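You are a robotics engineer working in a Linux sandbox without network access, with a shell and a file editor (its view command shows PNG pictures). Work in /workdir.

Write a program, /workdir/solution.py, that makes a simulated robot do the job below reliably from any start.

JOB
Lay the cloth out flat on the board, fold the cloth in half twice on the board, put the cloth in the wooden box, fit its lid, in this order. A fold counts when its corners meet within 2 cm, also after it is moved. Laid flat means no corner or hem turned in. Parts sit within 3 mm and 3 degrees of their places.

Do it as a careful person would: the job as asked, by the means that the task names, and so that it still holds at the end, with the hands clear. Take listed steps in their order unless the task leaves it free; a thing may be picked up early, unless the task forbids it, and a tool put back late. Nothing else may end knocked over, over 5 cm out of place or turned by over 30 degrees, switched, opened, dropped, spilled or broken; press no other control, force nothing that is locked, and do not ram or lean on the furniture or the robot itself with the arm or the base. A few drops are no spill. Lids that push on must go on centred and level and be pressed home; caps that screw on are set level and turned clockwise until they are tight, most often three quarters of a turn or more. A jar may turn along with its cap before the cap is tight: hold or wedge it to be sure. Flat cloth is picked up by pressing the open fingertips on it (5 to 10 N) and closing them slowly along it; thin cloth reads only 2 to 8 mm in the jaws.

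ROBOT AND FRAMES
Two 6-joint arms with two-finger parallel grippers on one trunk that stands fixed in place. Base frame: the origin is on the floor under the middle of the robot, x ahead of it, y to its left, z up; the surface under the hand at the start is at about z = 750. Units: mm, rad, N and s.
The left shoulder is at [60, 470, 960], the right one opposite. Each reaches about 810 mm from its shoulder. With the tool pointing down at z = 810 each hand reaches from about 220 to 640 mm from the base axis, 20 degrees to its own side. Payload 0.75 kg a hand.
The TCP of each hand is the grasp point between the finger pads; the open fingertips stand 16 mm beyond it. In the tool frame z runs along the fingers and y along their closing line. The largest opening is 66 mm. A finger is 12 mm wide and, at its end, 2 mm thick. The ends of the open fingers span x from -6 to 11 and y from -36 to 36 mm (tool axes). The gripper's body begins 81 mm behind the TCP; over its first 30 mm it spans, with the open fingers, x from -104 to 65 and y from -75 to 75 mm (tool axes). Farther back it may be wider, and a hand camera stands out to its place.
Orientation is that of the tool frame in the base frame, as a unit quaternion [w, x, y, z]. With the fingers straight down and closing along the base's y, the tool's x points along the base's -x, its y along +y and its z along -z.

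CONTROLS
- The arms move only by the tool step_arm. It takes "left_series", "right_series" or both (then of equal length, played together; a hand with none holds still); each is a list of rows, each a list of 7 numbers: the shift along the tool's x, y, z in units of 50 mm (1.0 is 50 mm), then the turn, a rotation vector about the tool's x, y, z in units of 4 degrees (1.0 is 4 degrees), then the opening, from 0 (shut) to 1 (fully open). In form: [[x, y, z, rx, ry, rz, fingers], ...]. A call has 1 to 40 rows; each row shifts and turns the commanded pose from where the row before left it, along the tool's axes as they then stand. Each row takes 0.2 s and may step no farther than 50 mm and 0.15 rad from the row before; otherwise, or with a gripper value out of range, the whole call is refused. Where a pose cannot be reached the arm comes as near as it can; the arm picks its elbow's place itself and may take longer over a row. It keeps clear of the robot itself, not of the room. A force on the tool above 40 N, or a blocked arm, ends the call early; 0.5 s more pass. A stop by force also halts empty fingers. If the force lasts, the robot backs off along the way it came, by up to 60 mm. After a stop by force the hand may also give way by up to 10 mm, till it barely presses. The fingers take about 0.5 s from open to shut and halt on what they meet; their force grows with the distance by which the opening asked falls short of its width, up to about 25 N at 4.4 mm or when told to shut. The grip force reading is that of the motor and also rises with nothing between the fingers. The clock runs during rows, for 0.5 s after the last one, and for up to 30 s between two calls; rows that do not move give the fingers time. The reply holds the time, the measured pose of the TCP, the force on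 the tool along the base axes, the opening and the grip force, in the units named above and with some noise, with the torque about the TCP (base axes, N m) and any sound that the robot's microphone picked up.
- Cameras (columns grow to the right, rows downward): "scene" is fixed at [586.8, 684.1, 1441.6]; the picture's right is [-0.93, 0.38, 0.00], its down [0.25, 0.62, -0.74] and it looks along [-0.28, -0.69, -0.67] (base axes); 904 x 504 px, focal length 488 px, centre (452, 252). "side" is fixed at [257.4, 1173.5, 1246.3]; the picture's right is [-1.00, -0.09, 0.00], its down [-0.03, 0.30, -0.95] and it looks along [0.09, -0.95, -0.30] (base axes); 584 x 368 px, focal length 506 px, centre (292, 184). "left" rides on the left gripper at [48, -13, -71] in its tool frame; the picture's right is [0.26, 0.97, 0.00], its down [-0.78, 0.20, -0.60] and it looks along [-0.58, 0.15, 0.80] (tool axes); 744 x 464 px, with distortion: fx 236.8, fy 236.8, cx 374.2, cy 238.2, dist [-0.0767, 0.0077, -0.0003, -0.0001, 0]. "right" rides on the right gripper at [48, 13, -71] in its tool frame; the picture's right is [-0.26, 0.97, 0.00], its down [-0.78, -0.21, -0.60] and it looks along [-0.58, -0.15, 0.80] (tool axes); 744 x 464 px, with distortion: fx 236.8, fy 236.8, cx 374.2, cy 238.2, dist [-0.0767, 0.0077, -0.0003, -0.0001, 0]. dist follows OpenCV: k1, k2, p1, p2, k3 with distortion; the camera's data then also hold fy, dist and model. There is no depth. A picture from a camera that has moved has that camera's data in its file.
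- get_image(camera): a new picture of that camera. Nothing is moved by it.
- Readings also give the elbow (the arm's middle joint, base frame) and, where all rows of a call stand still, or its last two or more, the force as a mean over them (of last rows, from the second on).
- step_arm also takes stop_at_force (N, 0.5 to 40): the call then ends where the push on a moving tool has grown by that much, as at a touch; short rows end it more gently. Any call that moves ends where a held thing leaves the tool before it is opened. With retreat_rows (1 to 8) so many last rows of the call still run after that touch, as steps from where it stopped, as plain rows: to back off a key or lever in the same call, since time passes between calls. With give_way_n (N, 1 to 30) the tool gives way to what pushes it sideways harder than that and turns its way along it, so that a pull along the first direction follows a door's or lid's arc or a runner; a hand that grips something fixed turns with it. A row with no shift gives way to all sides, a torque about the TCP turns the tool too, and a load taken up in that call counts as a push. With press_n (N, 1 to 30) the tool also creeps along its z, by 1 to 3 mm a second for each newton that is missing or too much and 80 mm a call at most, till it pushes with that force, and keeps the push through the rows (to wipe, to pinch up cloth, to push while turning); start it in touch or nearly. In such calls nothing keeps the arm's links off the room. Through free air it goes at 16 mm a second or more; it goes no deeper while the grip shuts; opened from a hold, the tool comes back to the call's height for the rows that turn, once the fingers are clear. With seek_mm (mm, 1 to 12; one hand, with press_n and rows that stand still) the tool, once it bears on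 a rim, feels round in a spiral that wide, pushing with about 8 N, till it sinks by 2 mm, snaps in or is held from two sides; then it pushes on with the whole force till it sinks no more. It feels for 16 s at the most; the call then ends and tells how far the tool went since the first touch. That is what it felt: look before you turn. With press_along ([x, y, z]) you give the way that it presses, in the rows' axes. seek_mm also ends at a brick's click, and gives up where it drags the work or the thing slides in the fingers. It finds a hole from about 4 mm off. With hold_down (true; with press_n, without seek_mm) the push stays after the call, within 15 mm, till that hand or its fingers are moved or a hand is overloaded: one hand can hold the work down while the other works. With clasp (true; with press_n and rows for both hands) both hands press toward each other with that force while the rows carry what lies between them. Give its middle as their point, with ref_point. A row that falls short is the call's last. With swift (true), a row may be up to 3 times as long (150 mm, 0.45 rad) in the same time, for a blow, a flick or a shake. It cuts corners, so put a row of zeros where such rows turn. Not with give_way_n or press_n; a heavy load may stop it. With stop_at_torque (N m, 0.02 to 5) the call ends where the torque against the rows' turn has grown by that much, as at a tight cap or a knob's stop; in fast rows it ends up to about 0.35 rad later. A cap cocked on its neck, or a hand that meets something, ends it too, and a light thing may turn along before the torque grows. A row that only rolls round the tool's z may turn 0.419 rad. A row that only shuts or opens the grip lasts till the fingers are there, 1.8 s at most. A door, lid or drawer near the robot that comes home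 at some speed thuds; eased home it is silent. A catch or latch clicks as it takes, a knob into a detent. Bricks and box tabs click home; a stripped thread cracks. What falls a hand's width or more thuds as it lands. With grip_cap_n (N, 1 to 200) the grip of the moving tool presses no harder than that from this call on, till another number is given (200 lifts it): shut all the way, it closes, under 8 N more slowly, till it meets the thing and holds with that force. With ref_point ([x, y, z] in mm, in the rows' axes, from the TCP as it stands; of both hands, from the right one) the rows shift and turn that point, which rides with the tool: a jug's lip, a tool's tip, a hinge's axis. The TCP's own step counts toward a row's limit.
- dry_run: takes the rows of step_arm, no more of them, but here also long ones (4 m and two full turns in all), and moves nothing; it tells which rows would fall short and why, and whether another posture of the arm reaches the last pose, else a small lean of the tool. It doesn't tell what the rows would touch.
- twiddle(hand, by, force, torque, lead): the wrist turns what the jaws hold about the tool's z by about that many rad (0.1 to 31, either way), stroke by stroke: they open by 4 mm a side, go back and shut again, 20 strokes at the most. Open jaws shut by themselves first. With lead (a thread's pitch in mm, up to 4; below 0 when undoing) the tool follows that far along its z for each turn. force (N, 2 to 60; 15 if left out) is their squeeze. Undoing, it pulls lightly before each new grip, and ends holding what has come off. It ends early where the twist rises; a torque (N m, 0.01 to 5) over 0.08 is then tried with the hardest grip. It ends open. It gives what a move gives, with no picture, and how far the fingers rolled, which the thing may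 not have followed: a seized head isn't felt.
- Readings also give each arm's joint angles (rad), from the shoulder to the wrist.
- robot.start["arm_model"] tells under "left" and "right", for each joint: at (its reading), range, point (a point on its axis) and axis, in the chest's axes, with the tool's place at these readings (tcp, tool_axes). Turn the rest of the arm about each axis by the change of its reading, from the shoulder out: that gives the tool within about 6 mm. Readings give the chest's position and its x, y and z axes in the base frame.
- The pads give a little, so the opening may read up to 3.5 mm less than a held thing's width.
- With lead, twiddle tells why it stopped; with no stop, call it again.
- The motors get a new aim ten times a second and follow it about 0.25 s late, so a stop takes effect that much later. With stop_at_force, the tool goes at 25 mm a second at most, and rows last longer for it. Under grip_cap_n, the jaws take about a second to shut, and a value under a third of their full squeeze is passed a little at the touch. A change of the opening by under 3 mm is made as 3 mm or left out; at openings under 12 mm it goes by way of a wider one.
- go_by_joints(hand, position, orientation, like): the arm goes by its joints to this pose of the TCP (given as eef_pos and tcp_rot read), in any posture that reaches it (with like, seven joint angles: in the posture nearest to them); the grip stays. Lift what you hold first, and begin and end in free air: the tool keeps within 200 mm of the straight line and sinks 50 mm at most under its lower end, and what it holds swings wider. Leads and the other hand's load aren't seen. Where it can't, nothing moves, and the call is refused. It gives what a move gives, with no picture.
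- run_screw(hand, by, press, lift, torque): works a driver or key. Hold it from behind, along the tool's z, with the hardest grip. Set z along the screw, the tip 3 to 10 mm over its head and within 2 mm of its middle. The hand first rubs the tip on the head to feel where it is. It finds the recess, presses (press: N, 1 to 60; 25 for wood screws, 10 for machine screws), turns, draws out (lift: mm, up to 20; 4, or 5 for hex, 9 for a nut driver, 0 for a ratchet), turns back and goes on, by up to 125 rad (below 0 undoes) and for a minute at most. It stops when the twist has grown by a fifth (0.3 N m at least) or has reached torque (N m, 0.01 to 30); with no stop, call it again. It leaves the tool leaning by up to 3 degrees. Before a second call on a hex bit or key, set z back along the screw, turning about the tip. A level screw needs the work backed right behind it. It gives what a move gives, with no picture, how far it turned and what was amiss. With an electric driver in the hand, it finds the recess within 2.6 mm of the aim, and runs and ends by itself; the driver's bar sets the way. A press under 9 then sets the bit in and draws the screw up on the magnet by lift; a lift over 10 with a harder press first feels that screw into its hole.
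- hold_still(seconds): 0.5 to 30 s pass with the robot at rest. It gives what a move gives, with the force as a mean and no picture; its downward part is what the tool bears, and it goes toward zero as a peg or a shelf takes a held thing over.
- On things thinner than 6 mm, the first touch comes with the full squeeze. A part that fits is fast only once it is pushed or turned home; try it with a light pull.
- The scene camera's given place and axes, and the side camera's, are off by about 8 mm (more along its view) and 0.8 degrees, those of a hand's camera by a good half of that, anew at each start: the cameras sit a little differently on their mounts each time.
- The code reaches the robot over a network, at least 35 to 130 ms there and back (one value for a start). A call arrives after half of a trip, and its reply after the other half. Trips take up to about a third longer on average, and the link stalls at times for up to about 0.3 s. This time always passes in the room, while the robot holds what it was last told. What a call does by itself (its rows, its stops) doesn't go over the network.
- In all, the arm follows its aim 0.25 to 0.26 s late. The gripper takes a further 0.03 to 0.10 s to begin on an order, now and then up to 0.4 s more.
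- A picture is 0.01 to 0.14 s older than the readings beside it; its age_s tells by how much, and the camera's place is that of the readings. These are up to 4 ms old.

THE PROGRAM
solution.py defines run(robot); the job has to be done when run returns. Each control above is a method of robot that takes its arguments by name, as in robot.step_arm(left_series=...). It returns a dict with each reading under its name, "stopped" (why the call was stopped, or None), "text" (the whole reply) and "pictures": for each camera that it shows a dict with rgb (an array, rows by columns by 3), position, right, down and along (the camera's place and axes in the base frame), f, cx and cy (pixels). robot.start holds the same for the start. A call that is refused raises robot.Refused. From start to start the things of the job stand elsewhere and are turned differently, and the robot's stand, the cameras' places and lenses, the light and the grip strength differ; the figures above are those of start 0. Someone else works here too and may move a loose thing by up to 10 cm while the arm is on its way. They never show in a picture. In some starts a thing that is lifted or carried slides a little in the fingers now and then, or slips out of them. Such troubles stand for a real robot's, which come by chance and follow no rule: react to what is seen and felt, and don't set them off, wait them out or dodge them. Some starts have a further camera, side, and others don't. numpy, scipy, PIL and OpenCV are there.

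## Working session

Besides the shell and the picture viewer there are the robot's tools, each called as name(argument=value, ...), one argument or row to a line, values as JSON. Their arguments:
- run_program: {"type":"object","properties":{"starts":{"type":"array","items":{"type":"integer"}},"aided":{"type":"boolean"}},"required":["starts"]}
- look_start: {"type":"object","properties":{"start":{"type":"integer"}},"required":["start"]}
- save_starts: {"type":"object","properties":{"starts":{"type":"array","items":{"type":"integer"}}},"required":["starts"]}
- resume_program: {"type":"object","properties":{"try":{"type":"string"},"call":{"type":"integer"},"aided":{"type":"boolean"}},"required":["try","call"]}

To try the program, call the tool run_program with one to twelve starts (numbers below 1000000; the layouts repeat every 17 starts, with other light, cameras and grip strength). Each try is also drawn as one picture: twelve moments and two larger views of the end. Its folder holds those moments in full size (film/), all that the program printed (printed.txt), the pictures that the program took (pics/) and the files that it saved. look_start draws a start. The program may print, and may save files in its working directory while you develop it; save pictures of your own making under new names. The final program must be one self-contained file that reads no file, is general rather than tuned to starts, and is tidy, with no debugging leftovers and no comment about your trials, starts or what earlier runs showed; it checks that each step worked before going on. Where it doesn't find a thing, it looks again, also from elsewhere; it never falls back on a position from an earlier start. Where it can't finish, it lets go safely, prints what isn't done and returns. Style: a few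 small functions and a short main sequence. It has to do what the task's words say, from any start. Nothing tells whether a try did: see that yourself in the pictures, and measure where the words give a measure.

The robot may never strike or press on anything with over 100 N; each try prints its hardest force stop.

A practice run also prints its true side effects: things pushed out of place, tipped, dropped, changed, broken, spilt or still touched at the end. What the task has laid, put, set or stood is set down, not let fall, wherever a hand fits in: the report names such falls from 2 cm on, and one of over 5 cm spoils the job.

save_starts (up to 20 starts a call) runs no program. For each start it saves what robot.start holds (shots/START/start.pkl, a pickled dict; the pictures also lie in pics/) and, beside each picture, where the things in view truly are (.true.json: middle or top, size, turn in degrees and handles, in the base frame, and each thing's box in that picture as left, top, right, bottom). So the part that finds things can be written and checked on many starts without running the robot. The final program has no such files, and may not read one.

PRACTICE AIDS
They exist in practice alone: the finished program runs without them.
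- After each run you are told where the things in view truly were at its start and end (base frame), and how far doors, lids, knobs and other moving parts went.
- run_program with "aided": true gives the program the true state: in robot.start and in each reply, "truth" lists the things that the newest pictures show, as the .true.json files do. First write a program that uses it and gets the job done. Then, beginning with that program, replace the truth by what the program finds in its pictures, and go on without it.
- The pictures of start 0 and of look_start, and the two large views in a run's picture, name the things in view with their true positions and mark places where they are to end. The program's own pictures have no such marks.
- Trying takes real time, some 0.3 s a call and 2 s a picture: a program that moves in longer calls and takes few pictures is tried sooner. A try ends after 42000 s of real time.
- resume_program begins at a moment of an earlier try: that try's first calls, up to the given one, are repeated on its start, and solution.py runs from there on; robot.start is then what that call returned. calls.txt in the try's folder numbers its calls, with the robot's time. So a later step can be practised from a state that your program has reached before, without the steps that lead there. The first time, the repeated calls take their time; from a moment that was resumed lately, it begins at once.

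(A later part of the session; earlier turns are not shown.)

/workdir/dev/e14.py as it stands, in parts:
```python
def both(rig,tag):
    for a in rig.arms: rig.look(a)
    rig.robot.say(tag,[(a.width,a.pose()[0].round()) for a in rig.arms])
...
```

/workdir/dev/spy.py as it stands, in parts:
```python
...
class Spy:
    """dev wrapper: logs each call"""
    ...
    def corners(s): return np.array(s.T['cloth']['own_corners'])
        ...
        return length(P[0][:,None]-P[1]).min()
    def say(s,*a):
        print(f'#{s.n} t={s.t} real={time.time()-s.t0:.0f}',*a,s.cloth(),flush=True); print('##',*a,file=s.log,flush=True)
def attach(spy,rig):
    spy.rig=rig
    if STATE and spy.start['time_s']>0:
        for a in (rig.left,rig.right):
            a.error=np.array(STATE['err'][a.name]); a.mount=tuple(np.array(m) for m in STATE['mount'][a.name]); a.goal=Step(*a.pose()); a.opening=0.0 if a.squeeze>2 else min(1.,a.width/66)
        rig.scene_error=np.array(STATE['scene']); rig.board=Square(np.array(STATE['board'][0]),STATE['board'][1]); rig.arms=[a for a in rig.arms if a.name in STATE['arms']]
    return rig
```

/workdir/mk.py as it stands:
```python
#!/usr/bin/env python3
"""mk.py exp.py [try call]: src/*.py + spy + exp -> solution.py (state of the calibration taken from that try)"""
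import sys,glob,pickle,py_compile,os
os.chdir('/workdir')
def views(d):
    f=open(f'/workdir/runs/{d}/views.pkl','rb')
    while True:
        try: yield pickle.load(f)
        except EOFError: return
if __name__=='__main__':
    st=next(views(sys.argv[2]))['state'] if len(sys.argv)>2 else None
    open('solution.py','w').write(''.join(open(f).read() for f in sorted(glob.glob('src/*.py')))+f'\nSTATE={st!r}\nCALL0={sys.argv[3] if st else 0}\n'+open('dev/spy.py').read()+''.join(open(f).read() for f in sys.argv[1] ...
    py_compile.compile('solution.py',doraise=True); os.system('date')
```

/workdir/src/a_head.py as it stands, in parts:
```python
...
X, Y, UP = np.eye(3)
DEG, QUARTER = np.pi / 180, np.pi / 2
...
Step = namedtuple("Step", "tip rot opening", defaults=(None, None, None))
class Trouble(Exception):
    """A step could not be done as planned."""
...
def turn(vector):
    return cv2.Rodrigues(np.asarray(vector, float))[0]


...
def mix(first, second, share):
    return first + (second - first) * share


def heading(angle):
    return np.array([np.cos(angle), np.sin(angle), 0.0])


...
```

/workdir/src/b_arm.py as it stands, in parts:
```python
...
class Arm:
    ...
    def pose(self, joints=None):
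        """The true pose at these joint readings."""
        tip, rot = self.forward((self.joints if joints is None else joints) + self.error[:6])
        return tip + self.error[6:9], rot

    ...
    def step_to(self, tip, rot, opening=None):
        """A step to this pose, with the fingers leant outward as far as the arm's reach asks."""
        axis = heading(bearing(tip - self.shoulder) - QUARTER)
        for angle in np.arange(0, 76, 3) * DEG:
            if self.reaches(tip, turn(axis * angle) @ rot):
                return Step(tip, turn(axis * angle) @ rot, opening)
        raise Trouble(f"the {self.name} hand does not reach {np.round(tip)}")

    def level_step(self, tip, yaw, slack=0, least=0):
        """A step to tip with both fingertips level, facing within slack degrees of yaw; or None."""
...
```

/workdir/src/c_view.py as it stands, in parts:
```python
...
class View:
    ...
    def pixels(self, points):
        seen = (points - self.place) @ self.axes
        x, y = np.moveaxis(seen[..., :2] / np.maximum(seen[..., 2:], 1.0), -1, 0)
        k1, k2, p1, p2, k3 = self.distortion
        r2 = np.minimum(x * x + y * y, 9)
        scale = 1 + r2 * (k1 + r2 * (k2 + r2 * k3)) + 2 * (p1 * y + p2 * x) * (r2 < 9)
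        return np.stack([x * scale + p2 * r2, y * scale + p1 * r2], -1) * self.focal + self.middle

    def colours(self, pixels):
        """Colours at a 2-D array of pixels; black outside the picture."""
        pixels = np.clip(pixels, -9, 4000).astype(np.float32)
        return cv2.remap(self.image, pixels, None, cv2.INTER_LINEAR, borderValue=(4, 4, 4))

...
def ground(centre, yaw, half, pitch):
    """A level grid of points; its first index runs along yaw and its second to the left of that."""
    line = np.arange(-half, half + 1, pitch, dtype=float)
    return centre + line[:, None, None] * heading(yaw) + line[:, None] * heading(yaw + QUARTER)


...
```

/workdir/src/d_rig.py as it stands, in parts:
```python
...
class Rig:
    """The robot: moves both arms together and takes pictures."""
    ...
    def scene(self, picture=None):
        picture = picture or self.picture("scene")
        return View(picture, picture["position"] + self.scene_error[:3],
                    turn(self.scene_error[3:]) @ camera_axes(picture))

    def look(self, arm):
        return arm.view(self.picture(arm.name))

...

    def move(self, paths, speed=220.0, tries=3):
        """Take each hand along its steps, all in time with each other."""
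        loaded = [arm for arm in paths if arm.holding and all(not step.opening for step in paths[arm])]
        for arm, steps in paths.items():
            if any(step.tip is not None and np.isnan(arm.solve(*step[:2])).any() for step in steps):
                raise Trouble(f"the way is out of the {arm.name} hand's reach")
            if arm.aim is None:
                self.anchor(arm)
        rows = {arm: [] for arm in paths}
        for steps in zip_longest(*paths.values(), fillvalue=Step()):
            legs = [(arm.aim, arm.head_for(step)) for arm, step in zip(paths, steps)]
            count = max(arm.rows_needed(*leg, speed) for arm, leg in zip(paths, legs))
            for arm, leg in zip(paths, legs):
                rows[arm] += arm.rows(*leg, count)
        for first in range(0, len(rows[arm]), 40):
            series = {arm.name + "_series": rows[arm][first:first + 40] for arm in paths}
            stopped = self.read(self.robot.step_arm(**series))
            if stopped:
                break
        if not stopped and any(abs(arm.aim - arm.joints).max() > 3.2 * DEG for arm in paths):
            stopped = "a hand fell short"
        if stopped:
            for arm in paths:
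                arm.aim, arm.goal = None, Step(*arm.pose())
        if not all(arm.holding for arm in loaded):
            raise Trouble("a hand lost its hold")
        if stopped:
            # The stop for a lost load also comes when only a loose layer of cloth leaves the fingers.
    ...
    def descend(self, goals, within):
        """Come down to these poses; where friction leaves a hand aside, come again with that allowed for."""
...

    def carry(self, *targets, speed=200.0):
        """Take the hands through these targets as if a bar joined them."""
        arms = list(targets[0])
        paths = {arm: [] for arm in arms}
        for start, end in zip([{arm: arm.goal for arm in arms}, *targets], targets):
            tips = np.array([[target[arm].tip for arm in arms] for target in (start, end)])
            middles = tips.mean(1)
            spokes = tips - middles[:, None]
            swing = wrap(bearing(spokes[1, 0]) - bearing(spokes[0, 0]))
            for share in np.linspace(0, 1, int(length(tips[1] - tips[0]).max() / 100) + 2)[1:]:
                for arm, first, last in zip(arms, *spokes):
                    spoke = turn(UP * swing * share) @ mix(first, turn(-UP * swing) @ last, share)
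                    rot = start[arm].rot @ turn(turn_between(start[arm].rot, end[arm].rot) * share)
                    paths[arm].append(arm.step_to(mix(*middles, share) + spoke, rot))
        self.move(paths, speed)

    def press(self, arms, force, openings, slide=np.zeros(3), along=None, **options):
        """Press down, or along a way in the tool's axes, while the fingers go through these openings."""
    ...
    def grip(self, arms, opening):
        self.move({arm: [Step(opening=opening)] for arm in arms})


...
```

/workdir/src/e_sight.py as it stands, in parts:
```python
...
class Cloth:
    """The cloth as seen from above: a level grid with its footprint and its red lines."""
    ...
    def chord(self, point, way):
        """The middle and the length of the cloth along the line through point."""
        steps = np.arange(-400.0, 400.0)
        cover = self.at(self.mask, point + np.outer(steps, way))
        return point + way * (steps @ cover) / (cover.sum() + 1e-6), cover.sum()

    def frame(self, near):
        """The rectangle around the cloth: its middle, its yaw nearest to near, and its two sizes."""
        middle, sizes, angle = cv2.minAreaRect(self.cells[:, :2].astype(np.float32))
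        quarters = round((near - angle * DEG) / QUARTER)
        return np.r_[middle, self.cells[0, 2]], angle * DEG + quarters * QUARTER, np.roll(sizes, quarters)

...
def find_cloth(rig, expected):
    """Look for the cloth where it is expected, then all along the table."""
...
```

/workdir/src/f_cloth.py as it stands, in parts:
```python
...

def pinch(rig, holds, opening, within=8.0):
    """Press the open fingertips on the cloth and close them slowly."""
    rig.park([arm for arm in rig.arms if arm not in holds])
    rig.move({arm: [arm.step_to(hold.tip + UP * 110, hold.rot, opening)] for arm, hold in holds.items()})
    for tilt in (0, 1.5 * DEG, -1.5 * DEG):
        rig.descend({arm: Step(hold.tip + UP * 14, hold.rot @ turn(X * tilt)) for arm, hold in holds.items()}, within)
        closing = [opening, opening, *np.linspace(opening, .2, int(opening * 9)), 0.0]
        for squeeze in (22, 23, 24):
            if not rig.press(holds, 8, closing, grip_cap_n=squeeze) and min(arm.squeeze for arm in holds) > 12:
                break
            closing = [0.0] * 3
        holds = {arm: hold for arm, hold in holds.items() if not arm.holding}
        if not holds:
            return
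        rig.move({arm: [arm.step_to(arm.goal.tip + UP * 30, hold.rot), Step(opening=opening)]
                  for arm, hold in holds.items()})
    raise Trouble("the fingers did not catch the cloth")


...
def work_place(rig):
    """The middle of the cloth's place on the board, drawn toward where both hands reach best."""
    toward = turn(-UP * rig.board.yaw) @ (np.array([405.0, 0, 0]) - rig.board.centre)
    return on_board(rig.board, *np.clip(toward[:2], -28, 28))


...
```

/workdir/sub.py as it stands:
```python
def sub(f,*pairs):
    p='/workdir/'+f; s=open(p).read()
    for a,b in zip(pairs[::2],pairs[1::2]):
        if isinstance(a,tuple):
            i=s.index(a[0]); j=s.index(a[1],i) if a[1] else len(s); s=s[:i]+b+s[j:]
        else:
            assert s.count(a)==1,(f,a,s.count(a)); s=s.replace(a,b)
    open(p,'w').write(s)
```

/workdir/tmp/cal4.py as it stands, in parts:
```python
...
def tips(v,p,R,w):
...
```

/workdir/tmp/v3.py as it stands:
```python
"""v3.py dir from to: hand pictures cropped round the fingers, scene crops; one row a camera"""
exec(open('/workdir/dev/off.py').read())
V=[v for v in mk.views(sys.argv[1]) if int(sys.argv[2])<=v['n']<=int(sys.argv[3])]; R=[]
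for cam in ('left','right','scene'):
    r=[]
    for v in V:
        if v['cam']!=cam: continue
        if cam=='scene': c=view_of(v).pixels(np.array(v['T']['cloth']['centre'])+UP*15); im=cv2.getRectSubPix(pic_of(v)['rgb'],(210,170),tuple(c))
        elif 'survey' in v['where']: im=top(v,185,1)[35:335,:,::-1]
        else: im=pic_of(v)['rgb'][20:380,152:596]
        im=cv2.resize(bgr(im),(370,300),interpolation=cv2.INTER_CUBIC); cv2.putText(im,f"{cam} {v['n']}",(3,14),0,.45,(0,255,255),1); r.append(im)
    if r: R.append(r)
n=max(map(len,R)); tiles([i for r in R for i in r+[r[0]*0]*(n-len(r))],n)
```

View /workdir/tmp/a.png

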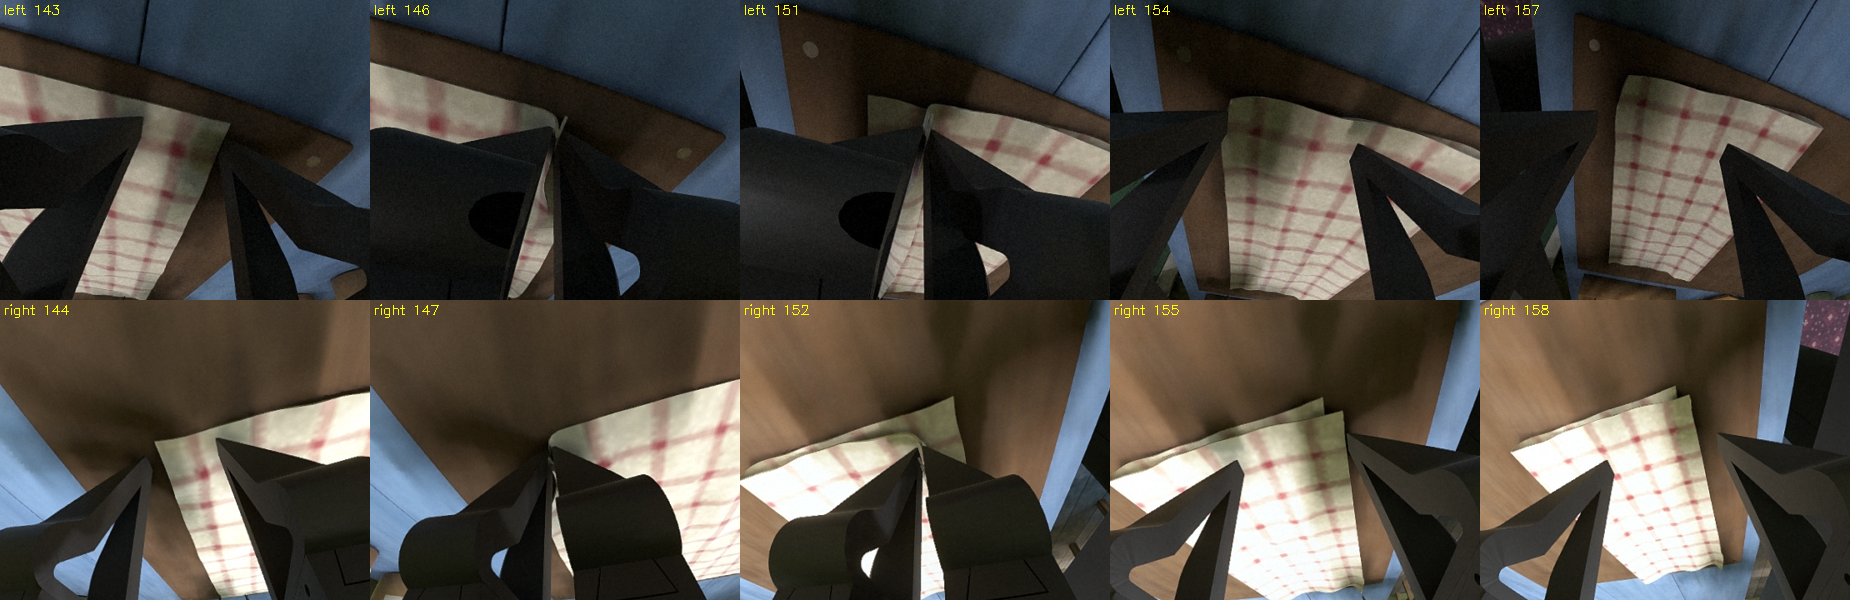

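```bash
cd /workdir
python3 - <<'E'
from sub import sub
sub('src/f_cloth.py',"def pinch(rig, holds, opening, within=8.0):","def pinch(rig, holds, opening, within=8.0, slide=np.zeros(3)):",
"""        closing = [opening, opening, *np.linspace(opening, .2, int(opening * 9)), 0.0]
        for squeeze in (22, 23, 24):
            if not rig.press(holds, 8, closing, grip_cap_n=squeeze) and min(arm.squeeze for arm in holds) > 12:
                break
            closing = [0.0] * 3
""","""        rig.press(holds, 8, [opening] * 2)
        stopped = rig.press(holds, 8, [*np.arange(opening - .1, .15, -.1), 0.0], slide, grip_cap_n=22)
        for squeeze in (23, 24):
            if stopped or min(arm.squeeze for arm in holds) < 12:
                stopped = rig.press(holds, 8, [0.0] * 3, grip_cap_n=squeeze)
""")
sub('src/d_rig.py',"def move(self, paths, speed=220.0, tries=3):","def move(self, paths, speed=220.0, tries=3, **options):",
"self.robot.step_arm(**series))","self.robot.step_arm(**series, **options))",
"if not stopped and any(","if not stopped and not options and any(",
"        if stopped:\n            for arm in paths:","        if stopped or options:\n            for arm in paths:",
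"def carry(self, *targets, speed=200.0):","def carry(self, *targets, speed=200.0, **options):","self.move(paths, speed)","self.move(paths, speed, **options)",
".max() / 100) + 2",".max() / 60) + 2")
open('src/g_fold.py','w').write('''def corner_near(rig, arm, expected, outward):
    """The corner of the cloth near expected, as this hand's camera sees it."""
    view, points = rig.look(arm), ground(expected, 0, 32, 1)
    pale = Cloth.pale(view, view.colours(view.pixels(points)), rig.board)
    found = points[ndimage.binary_opening(pale, iterations=2)]
    return found[(found @ outward).argmax()] if len(found) else expected


def fold_in_half(rig, cloth, layers):
    """Pinch both ends of the near edge, carry them over, and let them down on the far corners."""
    middle, yaw, sizes = cloth.frame(rig.board.yaw)
    way, across = heading(yaw), heading(yaw + QUARTER)
    holds, targets = {}, {}
    for arm in rig.arms:
        side, inset = across * arm.side, 16 if layers == 1 or arm is rig.left else 26
        near, width = cloth.chord(middle - way * (sizes[0] / 2 - 35), across)
        mid, size = cloth.chord(near + side * (width / 2 - inset), way)
        hold = arm.level_step(mid - way * (size / 2 - 15), yaw - arm.side * QUARTER, least=9 if layers == 1 else 30)
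        if not hold:
            raise Trouble("the fold is out of reach")
        holds[arm] = Step(hold.tip, turn(-across * 3 * DEG * layers) @ hold.rot)
        targets[arm] = cloth.cells[(cloth.cells @ (way + side)).argmax()], side, inset
    pinch(rig, holds, .57, 2, way * 15)
    rig.robot.both('pinched')

    def over(share, up):
        return {arm: Step(mix(holds[arm].tip, corner - side * inset - way * 29, share) + UP * up, holds[arm].rot)
                for arm, (corner, side, inset) in targets.items()}

    rig.carry(over(.1, 45), over(.27, 100), over(.5, 115), over(.76, 80), over(.92, 45), speed=120)
    rig.robot.say('expected', [t[0] for t in targets.values()])
    targets = {arm: (corner_near(rig, arm, corner, way + side), side, inset)
               for arm, (corner, side, inset) in targets.items()}
    rig.robot.say('seen', [t[0] for t in targets.values()])
    rig.carry(over(1, 20 + 3 * layers), speed=60)
    rig.robot.both('laid')
    rig.grip(holds, .9)
    rig.move({arm: [Step(arm.goal.tip + UP * 50, arm.goal.rot)] for arm in holds})
    rig.robot.both('open')


def turn_strip(rig, cloth, goal):
    """Press on both ends of the folded cloth and slide it round by a quarter turn."""
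    middle, yaw, sizes = cloth.frame(rig.board.yaw)

    def ends(centre, yaw, up=0):
        steps = {arm: arm.level_step(centre + turn(UP * yaw) @ [22, arm.side * (sizes[1] / 2 - 35), up],
                                     yaw - arm.side * QUARTER, 20) for arm in rig.arms}
        if not all(steps.values()):
            raise Trouble("the ends of the cloth are out of reach")
        return steps

    rig.move({arm: [arm.step_to(step.tip, step.rot, .9)] for arm, step in ends(middle, yaw, 110).items()})
    rig.descend(ends(middle, yaw, 16), 8)
    rig.press(rig.arms, 6, [.9] * 2)
    rig.carry(*(ends(mix(middle, goal, share), mix(yaw, rig.board.yaw + QUARTER, share), 2)
                for share in (.25, .5, .75, 1)), speed=60, press_n=6)


''')
sub('dev/spy.py',"    def say(s","""    def both(s,tag):
        for a in s.rig.arms: s.rig.look(a)
        s.rig.scene(); s.say(tag,[(a.width,a.pose()[0].round()) for a in s.rig.arms])
    def say(s""")
E
cat > dev/e12.py <<'E'
def run(robot):
    spy=Spy(robot); rig=attach(spy,Rig(spy)); B=rig.board
    cloth=find_cloth(rig,B.centre); P=work_place(rig)+X*8
    fold_in_half(rig,cloth,1)
    cloth=find_cloth(rig,P); spy.say('fold1',cloth.frame(B.yaw))
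    turn_strip(rig,cloth,P)
    cloth=find_cloth(rig,P); spy.say('turned',cloth.frame(B.yaw))
    fold_in_half(rig,cloth,2)
    cloth=find_cloth(rig,P); spy.say('fold2',cloth.frame(B.yaw))
E
./mk.py dev/e12.py 016_start2 127
```

```text
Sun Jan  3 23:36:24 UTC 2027
```

resume_program(
  try="016_start2",
  call=127,
  aided=true,
)

```text
start 2: the program crashed; ended at 270 s after 29 calls; force stops 0; side effects: none; picture: runs/024_start2/film.png
truly, at the start (base frame, mm): cloth middle [427.0, 351.0, 755.0], its own corners [[405.0, 417.0, 734.0], [342.0, 364.0, 741.0], [535.0, 308.0, 734.0], [442.0, 409.0, 734.0]], 22% lying open; board top [421.0, -32.0, 739.0], turned -91.0 degrees; cloth box top [324.0, -381.0, 739.0], turned -91.0 degrees; wooden lid middle [600.0, -383.0, 755.0], turned -117.0 degrees; wooden box middle [324.0, -381.0, 755.0], turned -91.0 degrees
truly, at the end (base frame, mm): cloth middle [416.0, 4.0, 741.0], its own corners [[267.0, -157.0, 740.0], [572.0, -148.0, 741.0], [570.0, 164.0, 740.0], [255.0, 153.0, 742.0]], 99% lying open; board top [421.0, -32.0, 739.0], turned -91.0 degrees; cloth box top [324.0, -381.0, 739.0], turned -91.0 degrees; wooden lid middle [600.0, -383.0, 755.0], turned -117.0 degrees; wooden box middle [324.0, -381.0, 755.0], turned -91.0 degrees
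Traceback (most recent call last):
  File "solution.py", line 829, in run
    fold_in_half(rig,cloth,1)
    ~~~~~~~~~~~~^^^^^^^^^^^^^
  File "solution.py", line 724, in fold_in_half
    pinch(rig, holds, .57, 2, way * 15)
    ~~~~~^^^^^^^^^^^^^^^^^^^^^^^^^^^^^^
  File "solution.py", line 610, in pinch
    raise Trouble("the fingers did not catch the cloth")
<run_path>.Trouble: the fingers did not catch the cloth
```

```bash
cd /workdir && ./lg 024_start2 135 156 c
```

```text
135 fold_in_half/pinch t=244.4 
 l [272.3 139. 840.9] e=[-0.3 2. -8.1] F=[4.6, -6.2, -2.6] w=38.0 g=0.1
 r [270.2 -138.2 845.3] e=[-4.4 -1.2 -3.7] F=[1.7, 2.7, 2.0] w=37.6 g=0.1
136 fold_in_half/pinch/descend t=245.9 
 l [272.1 137.1 754. ] e=[-0.5 0.1 1. ] F=[1.2, -1.3, 2.8] w=38.0 g=0.0
 r [274.6 -140.2 750. ] e=[-0. -3.2 -3. ] F=[1.6, 1.5, 2.8] w=37.6 g=0.1
137 fold_in_half/pinch/descend t=247.6 
 r [274.9 -136.4 750.1] e=[0.3 -2.6 -2.9] F=[1.2, 2.9, 2.2] w=37.6 g=0.0
138 fold_in_half/pinch/press t=248.6 
 l [271.1 137.9 746. ] e=[-1.5 0.9 -7. ] F=[1.1, -0.5, 2.9] w=38.0 g=0.1
 r [275. -136.4 743.1] e=[0.3 -2.6 -9.9] F=[0.9, 1.7, 2.5] w=37.6 g=0.1
139 fold_in_half/pinch/press t=250.2 
 l [281.3 141.7 742.4] e=[10.1 3.8 -3.6] F=[-2.6, 4.5, 3.2] w=0.0 g=14.7
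 r [284.2 -135.8 740.5] e=[9.2 0.6 -2.6] F=[-4.8, -4.6, 10.2] w=0.0 g=17.5
 cloth [[280, -157, 739], [572, -148, 741], [570, 164, 740], [258, 152, 742]] open=0.98 top=758.0
140 go_by_joints fold_in_half/pinch/anchor t=251.1 
 l [281.2 142.4 740.6] e=[-0. 0.7 -1.8] F=[1.3, -0.7, 1.9] w=0.0 g=15.0
 cloth [[280, -157, 739], [572, -148, 741], [570, 164, 740], [257, 153, 742]] open=0.98 top=758.0
141 go_by_joints fold_in_half/pinch/anchor t=251.9 
 r [284.3 -135.3 740.1] e=[0.1 0.5 -0.4] F=[-0.8, -1.3, 8.5] w=0.0 g=16.9
142 fold_in_half/pinch t=253.1 
 l [279. 144.9 760.1] e=[-2.3 3.2 -12.2] F=[3.1, -4.9, -4.6] w=38.0 g=0.0
 r [282.5 -139.4 760.1] e=[-1.8 -3.6 -10.4] F=[4.1, 5.5, -5.7] w=38.0 g=0.1
 cloth [[271, -160, 740], [572, -148, 741], [570, 164, 740], [257, 153, 742]] open=0.98 top=752.0
143 fold_in_half/pinch/descend t=254.7 
 l [273. 139.2 752.6] e=[0.4 2.2 -0.4] F=[0.3, -0.6, 2.9] w=38.0 g=0.1
 r [275.8 -138.1 751.4] e=[1.2 -1. -1.6] F=[0.6, 1.7, 2.8] w=38.0 g=0.0
144 fold_in_half/pinch/descend t=256.3 
 l [275.8 138.2 752.1] e=[3.6 3.4 -0.9] F=[1.2, -1.7, 2.6] w=38.0 g=0.0
145 fold_in_half/pinch/descend t=257.9 
 l [268.7 136.5 751.5] e=[-0.3 2.8 -1.5] F=[1.2, -0.5, 3.8] w=38.0 g=0.0
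146 fold_in_half/pinch/press t=258.9 
 l [269. 136. 745.4] e=[-0.1 2.4 -7.6] F=[1.2, -1.4, 3.0] w=38.0 g=0.1
 r [275.9 -137.9 744.9] e=[1.3 -0.8 -8.1] F=[1.1, 1.8, 2.6] w=38.0 g=0.1
147 fold_in_half/pinch/press t=260.5 
 l [279.1 139.1 739.6] e=[10.2 3. -5.8] F=[-4.2, 5.0, 1.5] w=0.0 g=16.3
 r [285.3 -139.5 740.4] e=[9.3 -1.6 -4.5] F=[-3.0, -3.7, 3.8] w=0.0 g=14.1
 cloth [[286, -160, 740], [572, -148, 741], [570, 164, 740], [258, 153, 742]] open=0.98 top=759.0
148 go_by_joints fold_in_half/pinch/anchor t=261.3 
 l [279.3 140.5 738.4] e=[0.1 1.4 -1.3] F=[-0.3, 1.2, 4.2] w=0.0 g=15.2
 cloth [[287, -160, 739], [572, -148, 741], [570, 164, 740], [258, 154, 742]] open=0.98 top=759.0
149 go_by_joints fold_in_half/pinch/anchor t=262.1 
 r [285.8 -139.8 740.4] e=[0.5 -0.3 0. ] F=[-1.2, 0.7, 5.6] w=0.0 g=14.7
150 fold_in_half/pinch t=263.3 
 l [275. 142.9 757.6] e=[-4.1 3.9 -12.1] F=[4.4, -5.7, -3.6] w=38.0 g=0.0
 r [281. -145. 756.8] e=[-4.3 -5.5 -13.6] F=[1.6, 2.9, -4.9] w=38.0 g=0.0
 cloth [[272, -161, 740], [572, -148, 741], [570, 164, 740], [258, 153, 742]] open=0.98 top=752.0
151 fold_in_half/pinch/descend t=264.9 
 l [272.4 138. 750.7] e=[-0.2 1. -2.3] F=[0.2, -1.7, 2.5] w=38.0 g=0.0
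 r [276. -137.7 750.2] e=[1.4 -0.7 -2.8] F=[2.3, 1.1, 2.9] w=38.0 g=0.0
152 fold_in_half/pinch/press t=265.9 
 l [271.9 138.2 743.8] e=[-0.7 1.2 -9.2] F=[0.5, -0.7, 1.4] w=38.0 g=0.0
 r [275.3 -138.8 742.9] e=[0.7 -1.8 -10.1] F=[0.7, 0.1, 3.2] w=38.0 g=0.1
 cloth [[272, -161, 740], [572, -148, 741], [570, 164, 740], [257, 153, 742]] open=0.98 top=752.0
153 fold_in_half/pinch/press t=267.5 
 l [282.4 142.3 740.4] e=[10.5 4.1 -3.5] F=[-3.1, 2.5, 2.2] w=0.0 g=16.9
 r [284.3 -135. 740. ] e=[9. 3.8 -2.9] F=[-6.2, -5.2, 11.6] w=0.0 g=12.6
 cloth [[277, -155, 739], [572, -148, 741], [570, 164, 740], [256, 153, 742]] open=0.98 top=757.0
154 go_by_joints fold_in_half/pinch/anchor t=268.3 
 l [282. 143.1 738.8] e=[-0.4 0.8 -1.6] F=[0.9, -2.4, 3.6] w=0.0 g=16.6
 cloth [[277, -155, 739], [572, -148, 741], [570, 164, 740], [255, 153, 742]] open=0.98 top=757.0
155 go_by_joints fold_in_half/pinch/anchor t=269.1 
 r [284.9 -134.2 740.5] e=[0.5 0.7 0.4] F=[-0.9, -1.4, 10.9] w=0.0 g=12.9
156 fold_in_half/pinch t=270.3 
 l [279.3 144.9 760.6] e=[-3.1 2.6 -9.7] F=[3.9, -5.4, -5.5] w=38.0 g=0.1
 r [283.4 -138.1 759.3] e=[-0.9 -3.2 -10.7] F=[3.1, 5.4, -5.1] w=38.0 g=0.1
 cloth [[267, -157, 740], [572, -148, 741], [570, 164, 740], [255, 153, 742]] open=0.99 top=749.0
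```

```bash
cd /workdir && python3 - <<'E'
from sub import sub
sub('src/f_cloth.py',"rig.press(holds, 8, [opening] * 2)","rig.press(holds, 8, [opening] * 10)","np.arange(opening - .1, .15, -.1), 0.0]","np.arange(opening - .06, .17, -.06), 0.0, 0.0]")
sub('src/g_fold.py',"[.9] * 2)","[.9] * 10)")
E
./mk.py dev/e12.py 016_start2 127
```

```text
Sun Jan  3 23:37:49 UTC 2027
```

resume_program(
  try="016_start2",
  call=127,
  aided=true,
)

```text
start 2: the program crashed; ended at 285 s after 44 calls; force stops 0; side effects: paste cloth is still touched; picture: runs/025_start2/film.png
truly, at the start (base frame, mm): cloth middle [427.0, 351.0, 755.0], its own corners [[405.0, 417.0, 734.0], [342.0, 364.0, 741.0], [535.0, 308.0, 734.0], [442.0, 409.0, 734.0]], 22% lying open; board top [421.0, -32.0, 739.0], turned -91.0 degrees; cloth box top [324.0, -381.0, 739.0], turned -91.0 degrees; wooden lid middle [600.0, -383.0, 755.0], turned -117.0 degrees; wooden box middle [324.0, -381.0, 755.0], turned -91.0 degrees
truly, at the end (base frame, mm): cloth middle [494.0, 3.0, 742.0], its own corners [[566.0, -146.0, 752.0], [571.0, -150.0, 740.0], [566.0, 162.0, 740.0], [559.0, 149.0, 756.0]], 50% lying open; board top [421.0, -32.0, 739.0], turned -91.0 degrees; cloth box top [324.0, -381.0, 739.0], turned -91.0 degrees; wooden lid middle [600.0, -383.0, 755.0], turned -117.0 degrees; sage jar middle [782.0, -195.0, 780.0], turned -89.0 degrees; laurel jar middle [793.0, -69.0, 771.0], turned -91.0 degrees; myrrh jar middle [790.0, 216.0, 771.0], turned -111.0 degrees; juniper jar middle [803.0, 114.0, 780.0], turned -103.0 degrees; benzoin jar middle [809.0, 29.0, 788.0], turned -74.0 degrees; cassia jar middle [800.0, -283.0, 788.0], turned -110.0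 degrees; wooden box middle [324.0, -381.0, 755.0], turned -91.0 degrees; clove jar middle [792.0, 311.0, 788.0], turned -96.0 degrees; orris jar middle [798.0, -381.0, 771.0], turned -103.0 degrees; sandal jar middle [812.0, 396.0, 780.0], turned -90.0 degrees; vetiver jar middle [797.0, -477.0, 780.0], turned -112.0 degrees
#151 t=265.6 real=53 pinched [(2.3, array([284., 137., 738.])), (2.3, array([ 289., -133.,  740.]))] [[291, -148, 740], [568, -149, 740], [566, 164, 740], [285, 147, 742]] open=0.93 top=755.0
#154 t=271.8 real=71 expected [array([570.6, 166.3, 739. ]), array([ 570.6, -145.7,  739. ])] [[515, -145, 777], [568, -149, 740], [566, 163, 740], [514, 160, 783]] open=0.5 top=796.0
#156 t=271.8 real=73 seen [array([559.6, 166.3, 739. ]), array([ 562.6, -147.7,  739. ])] [[516, -145, 777], [568, -149, 740], [566, 163, 740], [514, 160, 783]] open=0.5 top=796.0
#160 t=273.2 real=79 laid [(2.3, array([522., 148., 754.])), (2.3, array([ 524., -129.,  754.]))] [[526, -146, 755], [570, -149, 740], [566, 163, 740], [524, 159, 760]] open=0.5 top=773.0
#165 t=275.8 real=87 open [(58.9, array([522., 155., 787.])), (59.3, array([ 525., -137.,  785.]))] [[565, -149, 755], [570, -150, 740], [566, 163, 740], [558, 150, 758]] open=0.5 top=758.0
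#168 t=278.7 real=90 fold1 (array([493.3,   4.8, 739. ]), 0.020615636108628065, array([158.6, 317.4])) [[565, -149, 755], [570, -150, 740], [566, 163, 740], [558, 150, 758]] open=0.5 top=758.0
Traceback (most recent call last):
  File "solution.py", line 831, in run
    turn_strip(rig,cloth,P)
    ~~~~~~~~~~^^^^^^^^^^^^^
  File "solution.py", line 757, in turn_strip
    rig.carry(*(ends(mix(middle, goal, share), mix(yaw, rig.board.yaw + QUARTER, share), 2)
    ~~~~~~~~~^^^^^^^^^^^^^^^^^^^^^^^^^^^^^^^^^^^^^^^^^^^^^^^^^^^^^^^^^^^^^^^^^^^^^^^^^^^^^^
  File "solution.py", line 757, in <genexpr>
    rig.carry(*(ends(mix(middle, goal, share), mix(yaw, rig.board.yaw + QUARTER, share), 2)
                ~~~~^^^^^^^^^^^^^^^^^^^^^^^^^^^^^^^^^^^^^^^^^^^^^^^^^^^^^^^^^^^^^^^^^^^^^^^
  File "solution.py", line 751, in ends
    raise Trouble("the ends of the cloth are out of reach")
<run_path>.Trouble: the ends of the cloth are out of reach
```

```bash
cd /workdir && python3 tmp/v3.py 025_start2 135 300; ./lg 025_start2 136 148 c | grep -A3 press
```

```text
138 fold_in_half/pinch/press t=250.2 
 l [273.5 137.2 738.6] e=[-0.1 -0.1 -14.4] F=[-0.3, 0.5, 7.4] w=36.9 g=0.0
 r [277.5 -133.7 741.2] e=[0.9 -0.2 -11.8] F=[1.2, 1.2, 10.3] w=38.0 g=0.2
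 cloth [[259, -155, 739], [572, -147, 741], [570, 164, 740], [255, 150, 739]] open=0.99 top=749.0
139 fold_in_half/pinch/press t=252.4 
 l [281.7 136.5 738.3] e=[8.2 -0.7 -0.3] F=[-5.7, 4.2, 10.4] w=0.0 g=5.8
 r [284.1 -133.1 740.1] e=[6.5 0.5 -1.1] F=[-5.8, -3.3, 12.1] w=0.0 g=3.4
 cloth [[286, -154, 739], [572, -147, 741], [570, 164, 740], [284, 149, 739]] open=0.96 top=764.0
140 fold_in_half/pinch/press t=253.6 
 l [281.5 136.9 737.5] e=[-0.3 0.4 -0.8] F=[-4.6, 4.6, 10.7] w=0.0 g=5.7
 r [284.1 -133.1 740.1] e=[0. 0. 0.] F=[-5.0, -3.0, 9.1] w=0.0 g=3.8
 cloth [[287, -154, 739], [572, -147, 741], [570, 164, 740], [284, 149, 739]] open=0.96 top=764.0
141 fold_in_half/pinch/press t=254.8 
 l [281.5 136.9 737.5] e=[0. 0. 0.] F=[-4.7, 4.1, 10.6] w=0.0 g=6.1
 r [284.1 -133.1 740.1] e=[0. 0. 0.] F=[-5.7, -5.0, 11.8] w=0.0 g=3.6
142 go_by_joints fold_in_half/pinch/anchor t=255.6 
--
147 fold_in_half/pinch/press t=263.4 
 l [274.7 137.7 737.9] e=[1.1 0.4 -15.1] F=[-0.5, 0.3, 7.3] w=38.0 g=0.6
 r [277.7 -135.6 740.4] e=[3. -0.1 -12.6] F=[0.0, -1.0, 7.4] w=38.0 g=0.0
 cloth [[267, -156, 740], [572, -147, 741], [570, 164, 740], [262, 150, 742]] open=0.99 top=749.0
148 fold_in_half/pinch/press t=265.6 
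 l [283.8 136.8 737.9] e=[9.1 -0.9 0. ] F=[-5.3, 4.7, 10.0] w=2.3 g=27.3
 r [288.6 -133.4 740.4] e=[10.8 2.2 0. ] F=[-4.3, -5.4, 10.0] w=2.3 g=26.4
 cloth [[291, -149, 740], [568, -149, 740], [566, 164, 740], [285, 147, 742]] open=0.93 top=756.0
```

View /workdir/tmp/a.png

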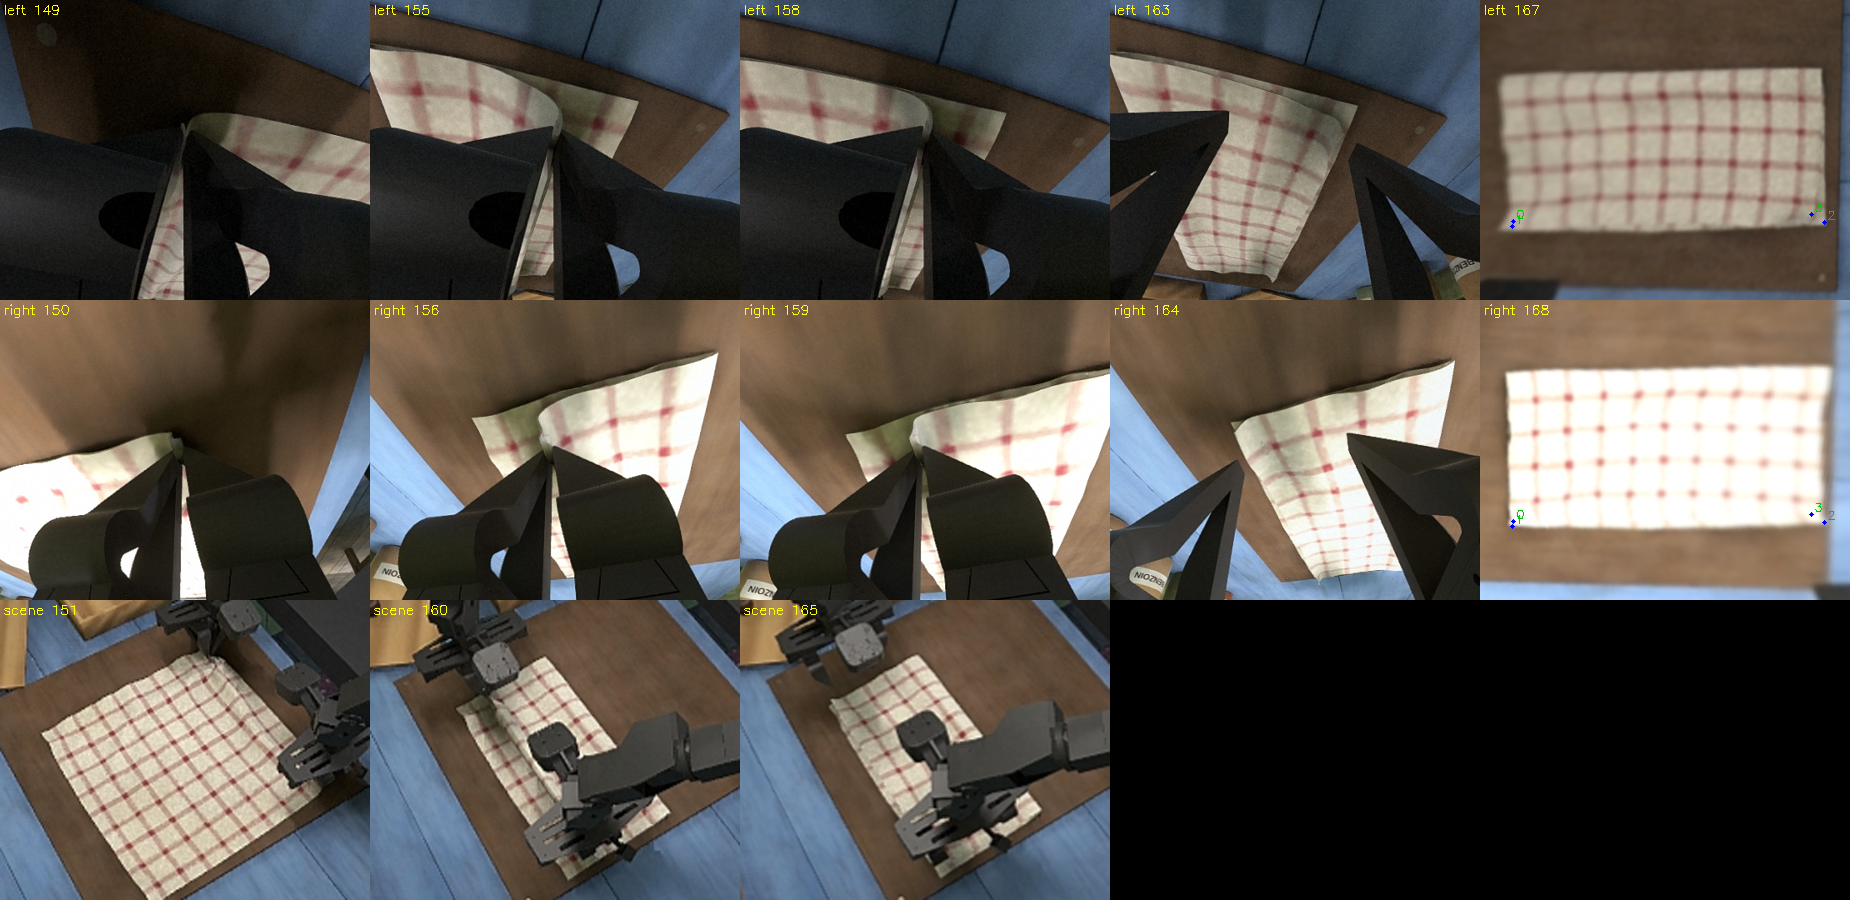

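```bash
cd /workdir && python3 - <<'E'
from sub import sub
sub('src/g_fold.py',"3 * DEG * layers","4 * DEG * (layers - 1)",", 2, way * 15)",", 2)",
"(ends(mix(middle, goal, share), mix(yaw, rig.board.yaw + QUARTER, share), 2)\n                for share in (.25, .5, .75, 1))",
"(ends(mix(middle, goal, min(share * 2.5, 1)), mix(yaw, rig.board.yaw + QUARTER, share), 2)\n                for share in (.2, .4, .6, .8, 1))",
"yaw - arm.side * QUARTER, 20)","yaw - arm.side * QUARTER)","[22, arm.side","[12, arm.side",
"way * 29, share","way * 26, share",
"""    rig.robot.both('open')
""","""    rig.robot.both('open')
    rig.move({arm: [arm.step_to(arm.goal.tip + way * 12 - UP * down, arm.goal.rot, .2) for down in (0, 50)]
              for arm in holds}, 100)
    rig.press(holds, 5, [.2] * 10)
    rig.move({arm: [Step(arm.goal.tip + UP * 60, arm.goal.rot)] for arm in holds})
    rig.robot.both('pat')
""","ndimage.binary_opening(pale, iterations=2)","ndimage.binary_opening(pale, np.ones((3, 3)))")
E
./mk.py dev/e12.py 016_start2 127
```

```text
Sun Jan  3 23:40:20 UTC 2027
```

resume_program(
  try="016_start2",
  call=127,
  aided=true,
)

```text
start 2: the program crashed; ended at 280 s after 43 calls; force stops 0; side effects: paste cloth is still touched; picture: runs/026_start2/film.png
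truly, at the start (base frame, mm): cloth middle [427.0, 351.0, 755.0], its own corners [[405.0, 417.0, 734.0], [342.0, 364.0, 741.0], [535.0, 308.0, 734.0], [442.0, 409.0, 734.0]], 22% lying open; board top [421.0, -32.0, 739.0], turned -91.0 degrees; cloth box top [324.0, -381.0, 739.0], turned -91.0 degrees; wooden lid middle [600.0, -383.0, 755.0], turned -117.0 degrees; wooden box middle [324.0, -381.0, 755.0], turned -91.0 degrees
truly, at the end (base frame, mm): cloth middle [486.0, 7.0, 742.0], its own corners [[558.0, -145.0, 757.0], [564.0, -148.0, 740.0], [552.0, 167.0, 740.0], [552.0, 166.0, 753.0]], 50% lying open; board top [421.0, -32.0, 739.0], turned -91.0 degrees; cloth box top [324.0, -381.0, 739.0], turned -91.0 degrees; wooden lid middle [600.0, -383.0, 755.0], turned -117.0 degrees; sage jar middle [782.0, -195.0, 780.0], turned -89.0 degrees; laurel jar middle [793.0, -69.0, 771.0], turned -91.0 degrees; myrrh jar middle [790.0, 216.0, 771.0], turned -111.0 degrees; juniper jar middle [803.0, 114.0, 780.0], turned -103.0 degrees; wooden box middle [324.0, -381.0, 755.0], turned -91.0 degrees; benzoin jar middle [809.0, 29.0, 788.0], turned -74.0 degrees; cassia jar middle [800.0, -283.0, 788.0], turned -110.0 degrees; clove jar middle [792.0, 311.0, 788.0], turned -96.0 degrees; orris jar middle [798.0, -381.0, 771.0], turned -103.0 degrees; sandal jar middle [812.0, 396.0, 780.0], turned -90.0 degrees
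#142 t=252.6 real=31 pinched [(2.3, array([272., 139., 738.])), (2.3, array([ 276., -132.,  740.]))] [[278, -152, 741], [560, -148, 740], [553, 166, 740], [273, 151, 742]] open=0.95 top=755.0
#145 t=258.7 real=50 expected [array([568.6, 166.3, 739. ]), array([ 570.6, -143.7,  739. ])] [[518, -152, 777], [561, -147, 740], [553, 166, 740], [516, 163, 782]] open=0.5 top=795.0
#147 t=258.7 real=52 seen [array([548.6, 167.3, 739. ]), array([ 558.6, -114.7,  739. ])] [[519, -151, 777], [561, -147, 740], [553, 166, 740], [516, 163, 782]] open=0.5 top=795.0
#151 t=260.3 real=59 laid [(2.3, array([519., 151., 758.])), (2.3, array([ 528., -104.,  752.]))] [[530, -126, 755], [566, -144, 741], [553, 166, 740], [520, 164, 764]] open=0.5 top=777.0
#156 t=263.6 real=67 open [(59.3, array([517., 154., 785.])), (59.3, array([ 524., -107.,  784.]))] [[545, -143, 764], [565, -146, 740], [553, 166, 740], [544, 165, 759]] open=0.5 top=764.0
#164 t=270.5 real=84 pat [(12.9, array([523., 157., 770.])), (12.9, array([ 535., -107.,  768.]))] [[556, -146, 757], [563, -149, 740], [551, 167, 740], [551, 167, 753]] open=0.5 top=758.0
#167 t=273.6 real=87 fold1 (array([484.3,   7.8, 739. ]), 0.045423275026555, array([158.5, 321.1])) [[556, -146, 757], [563, -149, 740], [551, 167, 740], [551, 167, 753]] open=0.5 top=758.0
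Traceback (most recent call last):
  File "solution.py", line 836, in run
    turn_strip(rig,cloth,P)
    ~~~~~~~~~~^^^^^^^^^^^^^
  File "solution.py", line 762, in turn_strip
    rig.carry(*(ends(mix(middle, goal, min(share * 2.5, 1)), mix(yaw, rig.board.yaw + QUARTER, share), 2)
    ~~~~~~~~~^^^^^^^^^^^^^^^^^^^^^^^^^^^^^^^^^^^^^^^^^^^^^^^^^^^^^^^^^^^^^^^^^^^^^^^^^^^^^^^^^^^^^^^^^^^^
  File "solution.py", line 762, in <genexpr>
    rig.carry(*(ends(mix(middle, goal, min(share * 2.5, 1)), mix(yaw, rig.board.yaw + QUARTER, share), 2)
                ~~~~^^^^^^^^^^^^^^^^^^^^^^^^^^^^^^^^^^^^^^^^^^^^^^^^^^^^^^^^^^^^^^^^^^^^^^^^^^^^^^^^^^^^^
  File "solution.py", line 756, in ends
    raise Trouble("the ends of the cloth are out of reach")
<run_path>.Trouble: the ends of the cloth are out of reach
```

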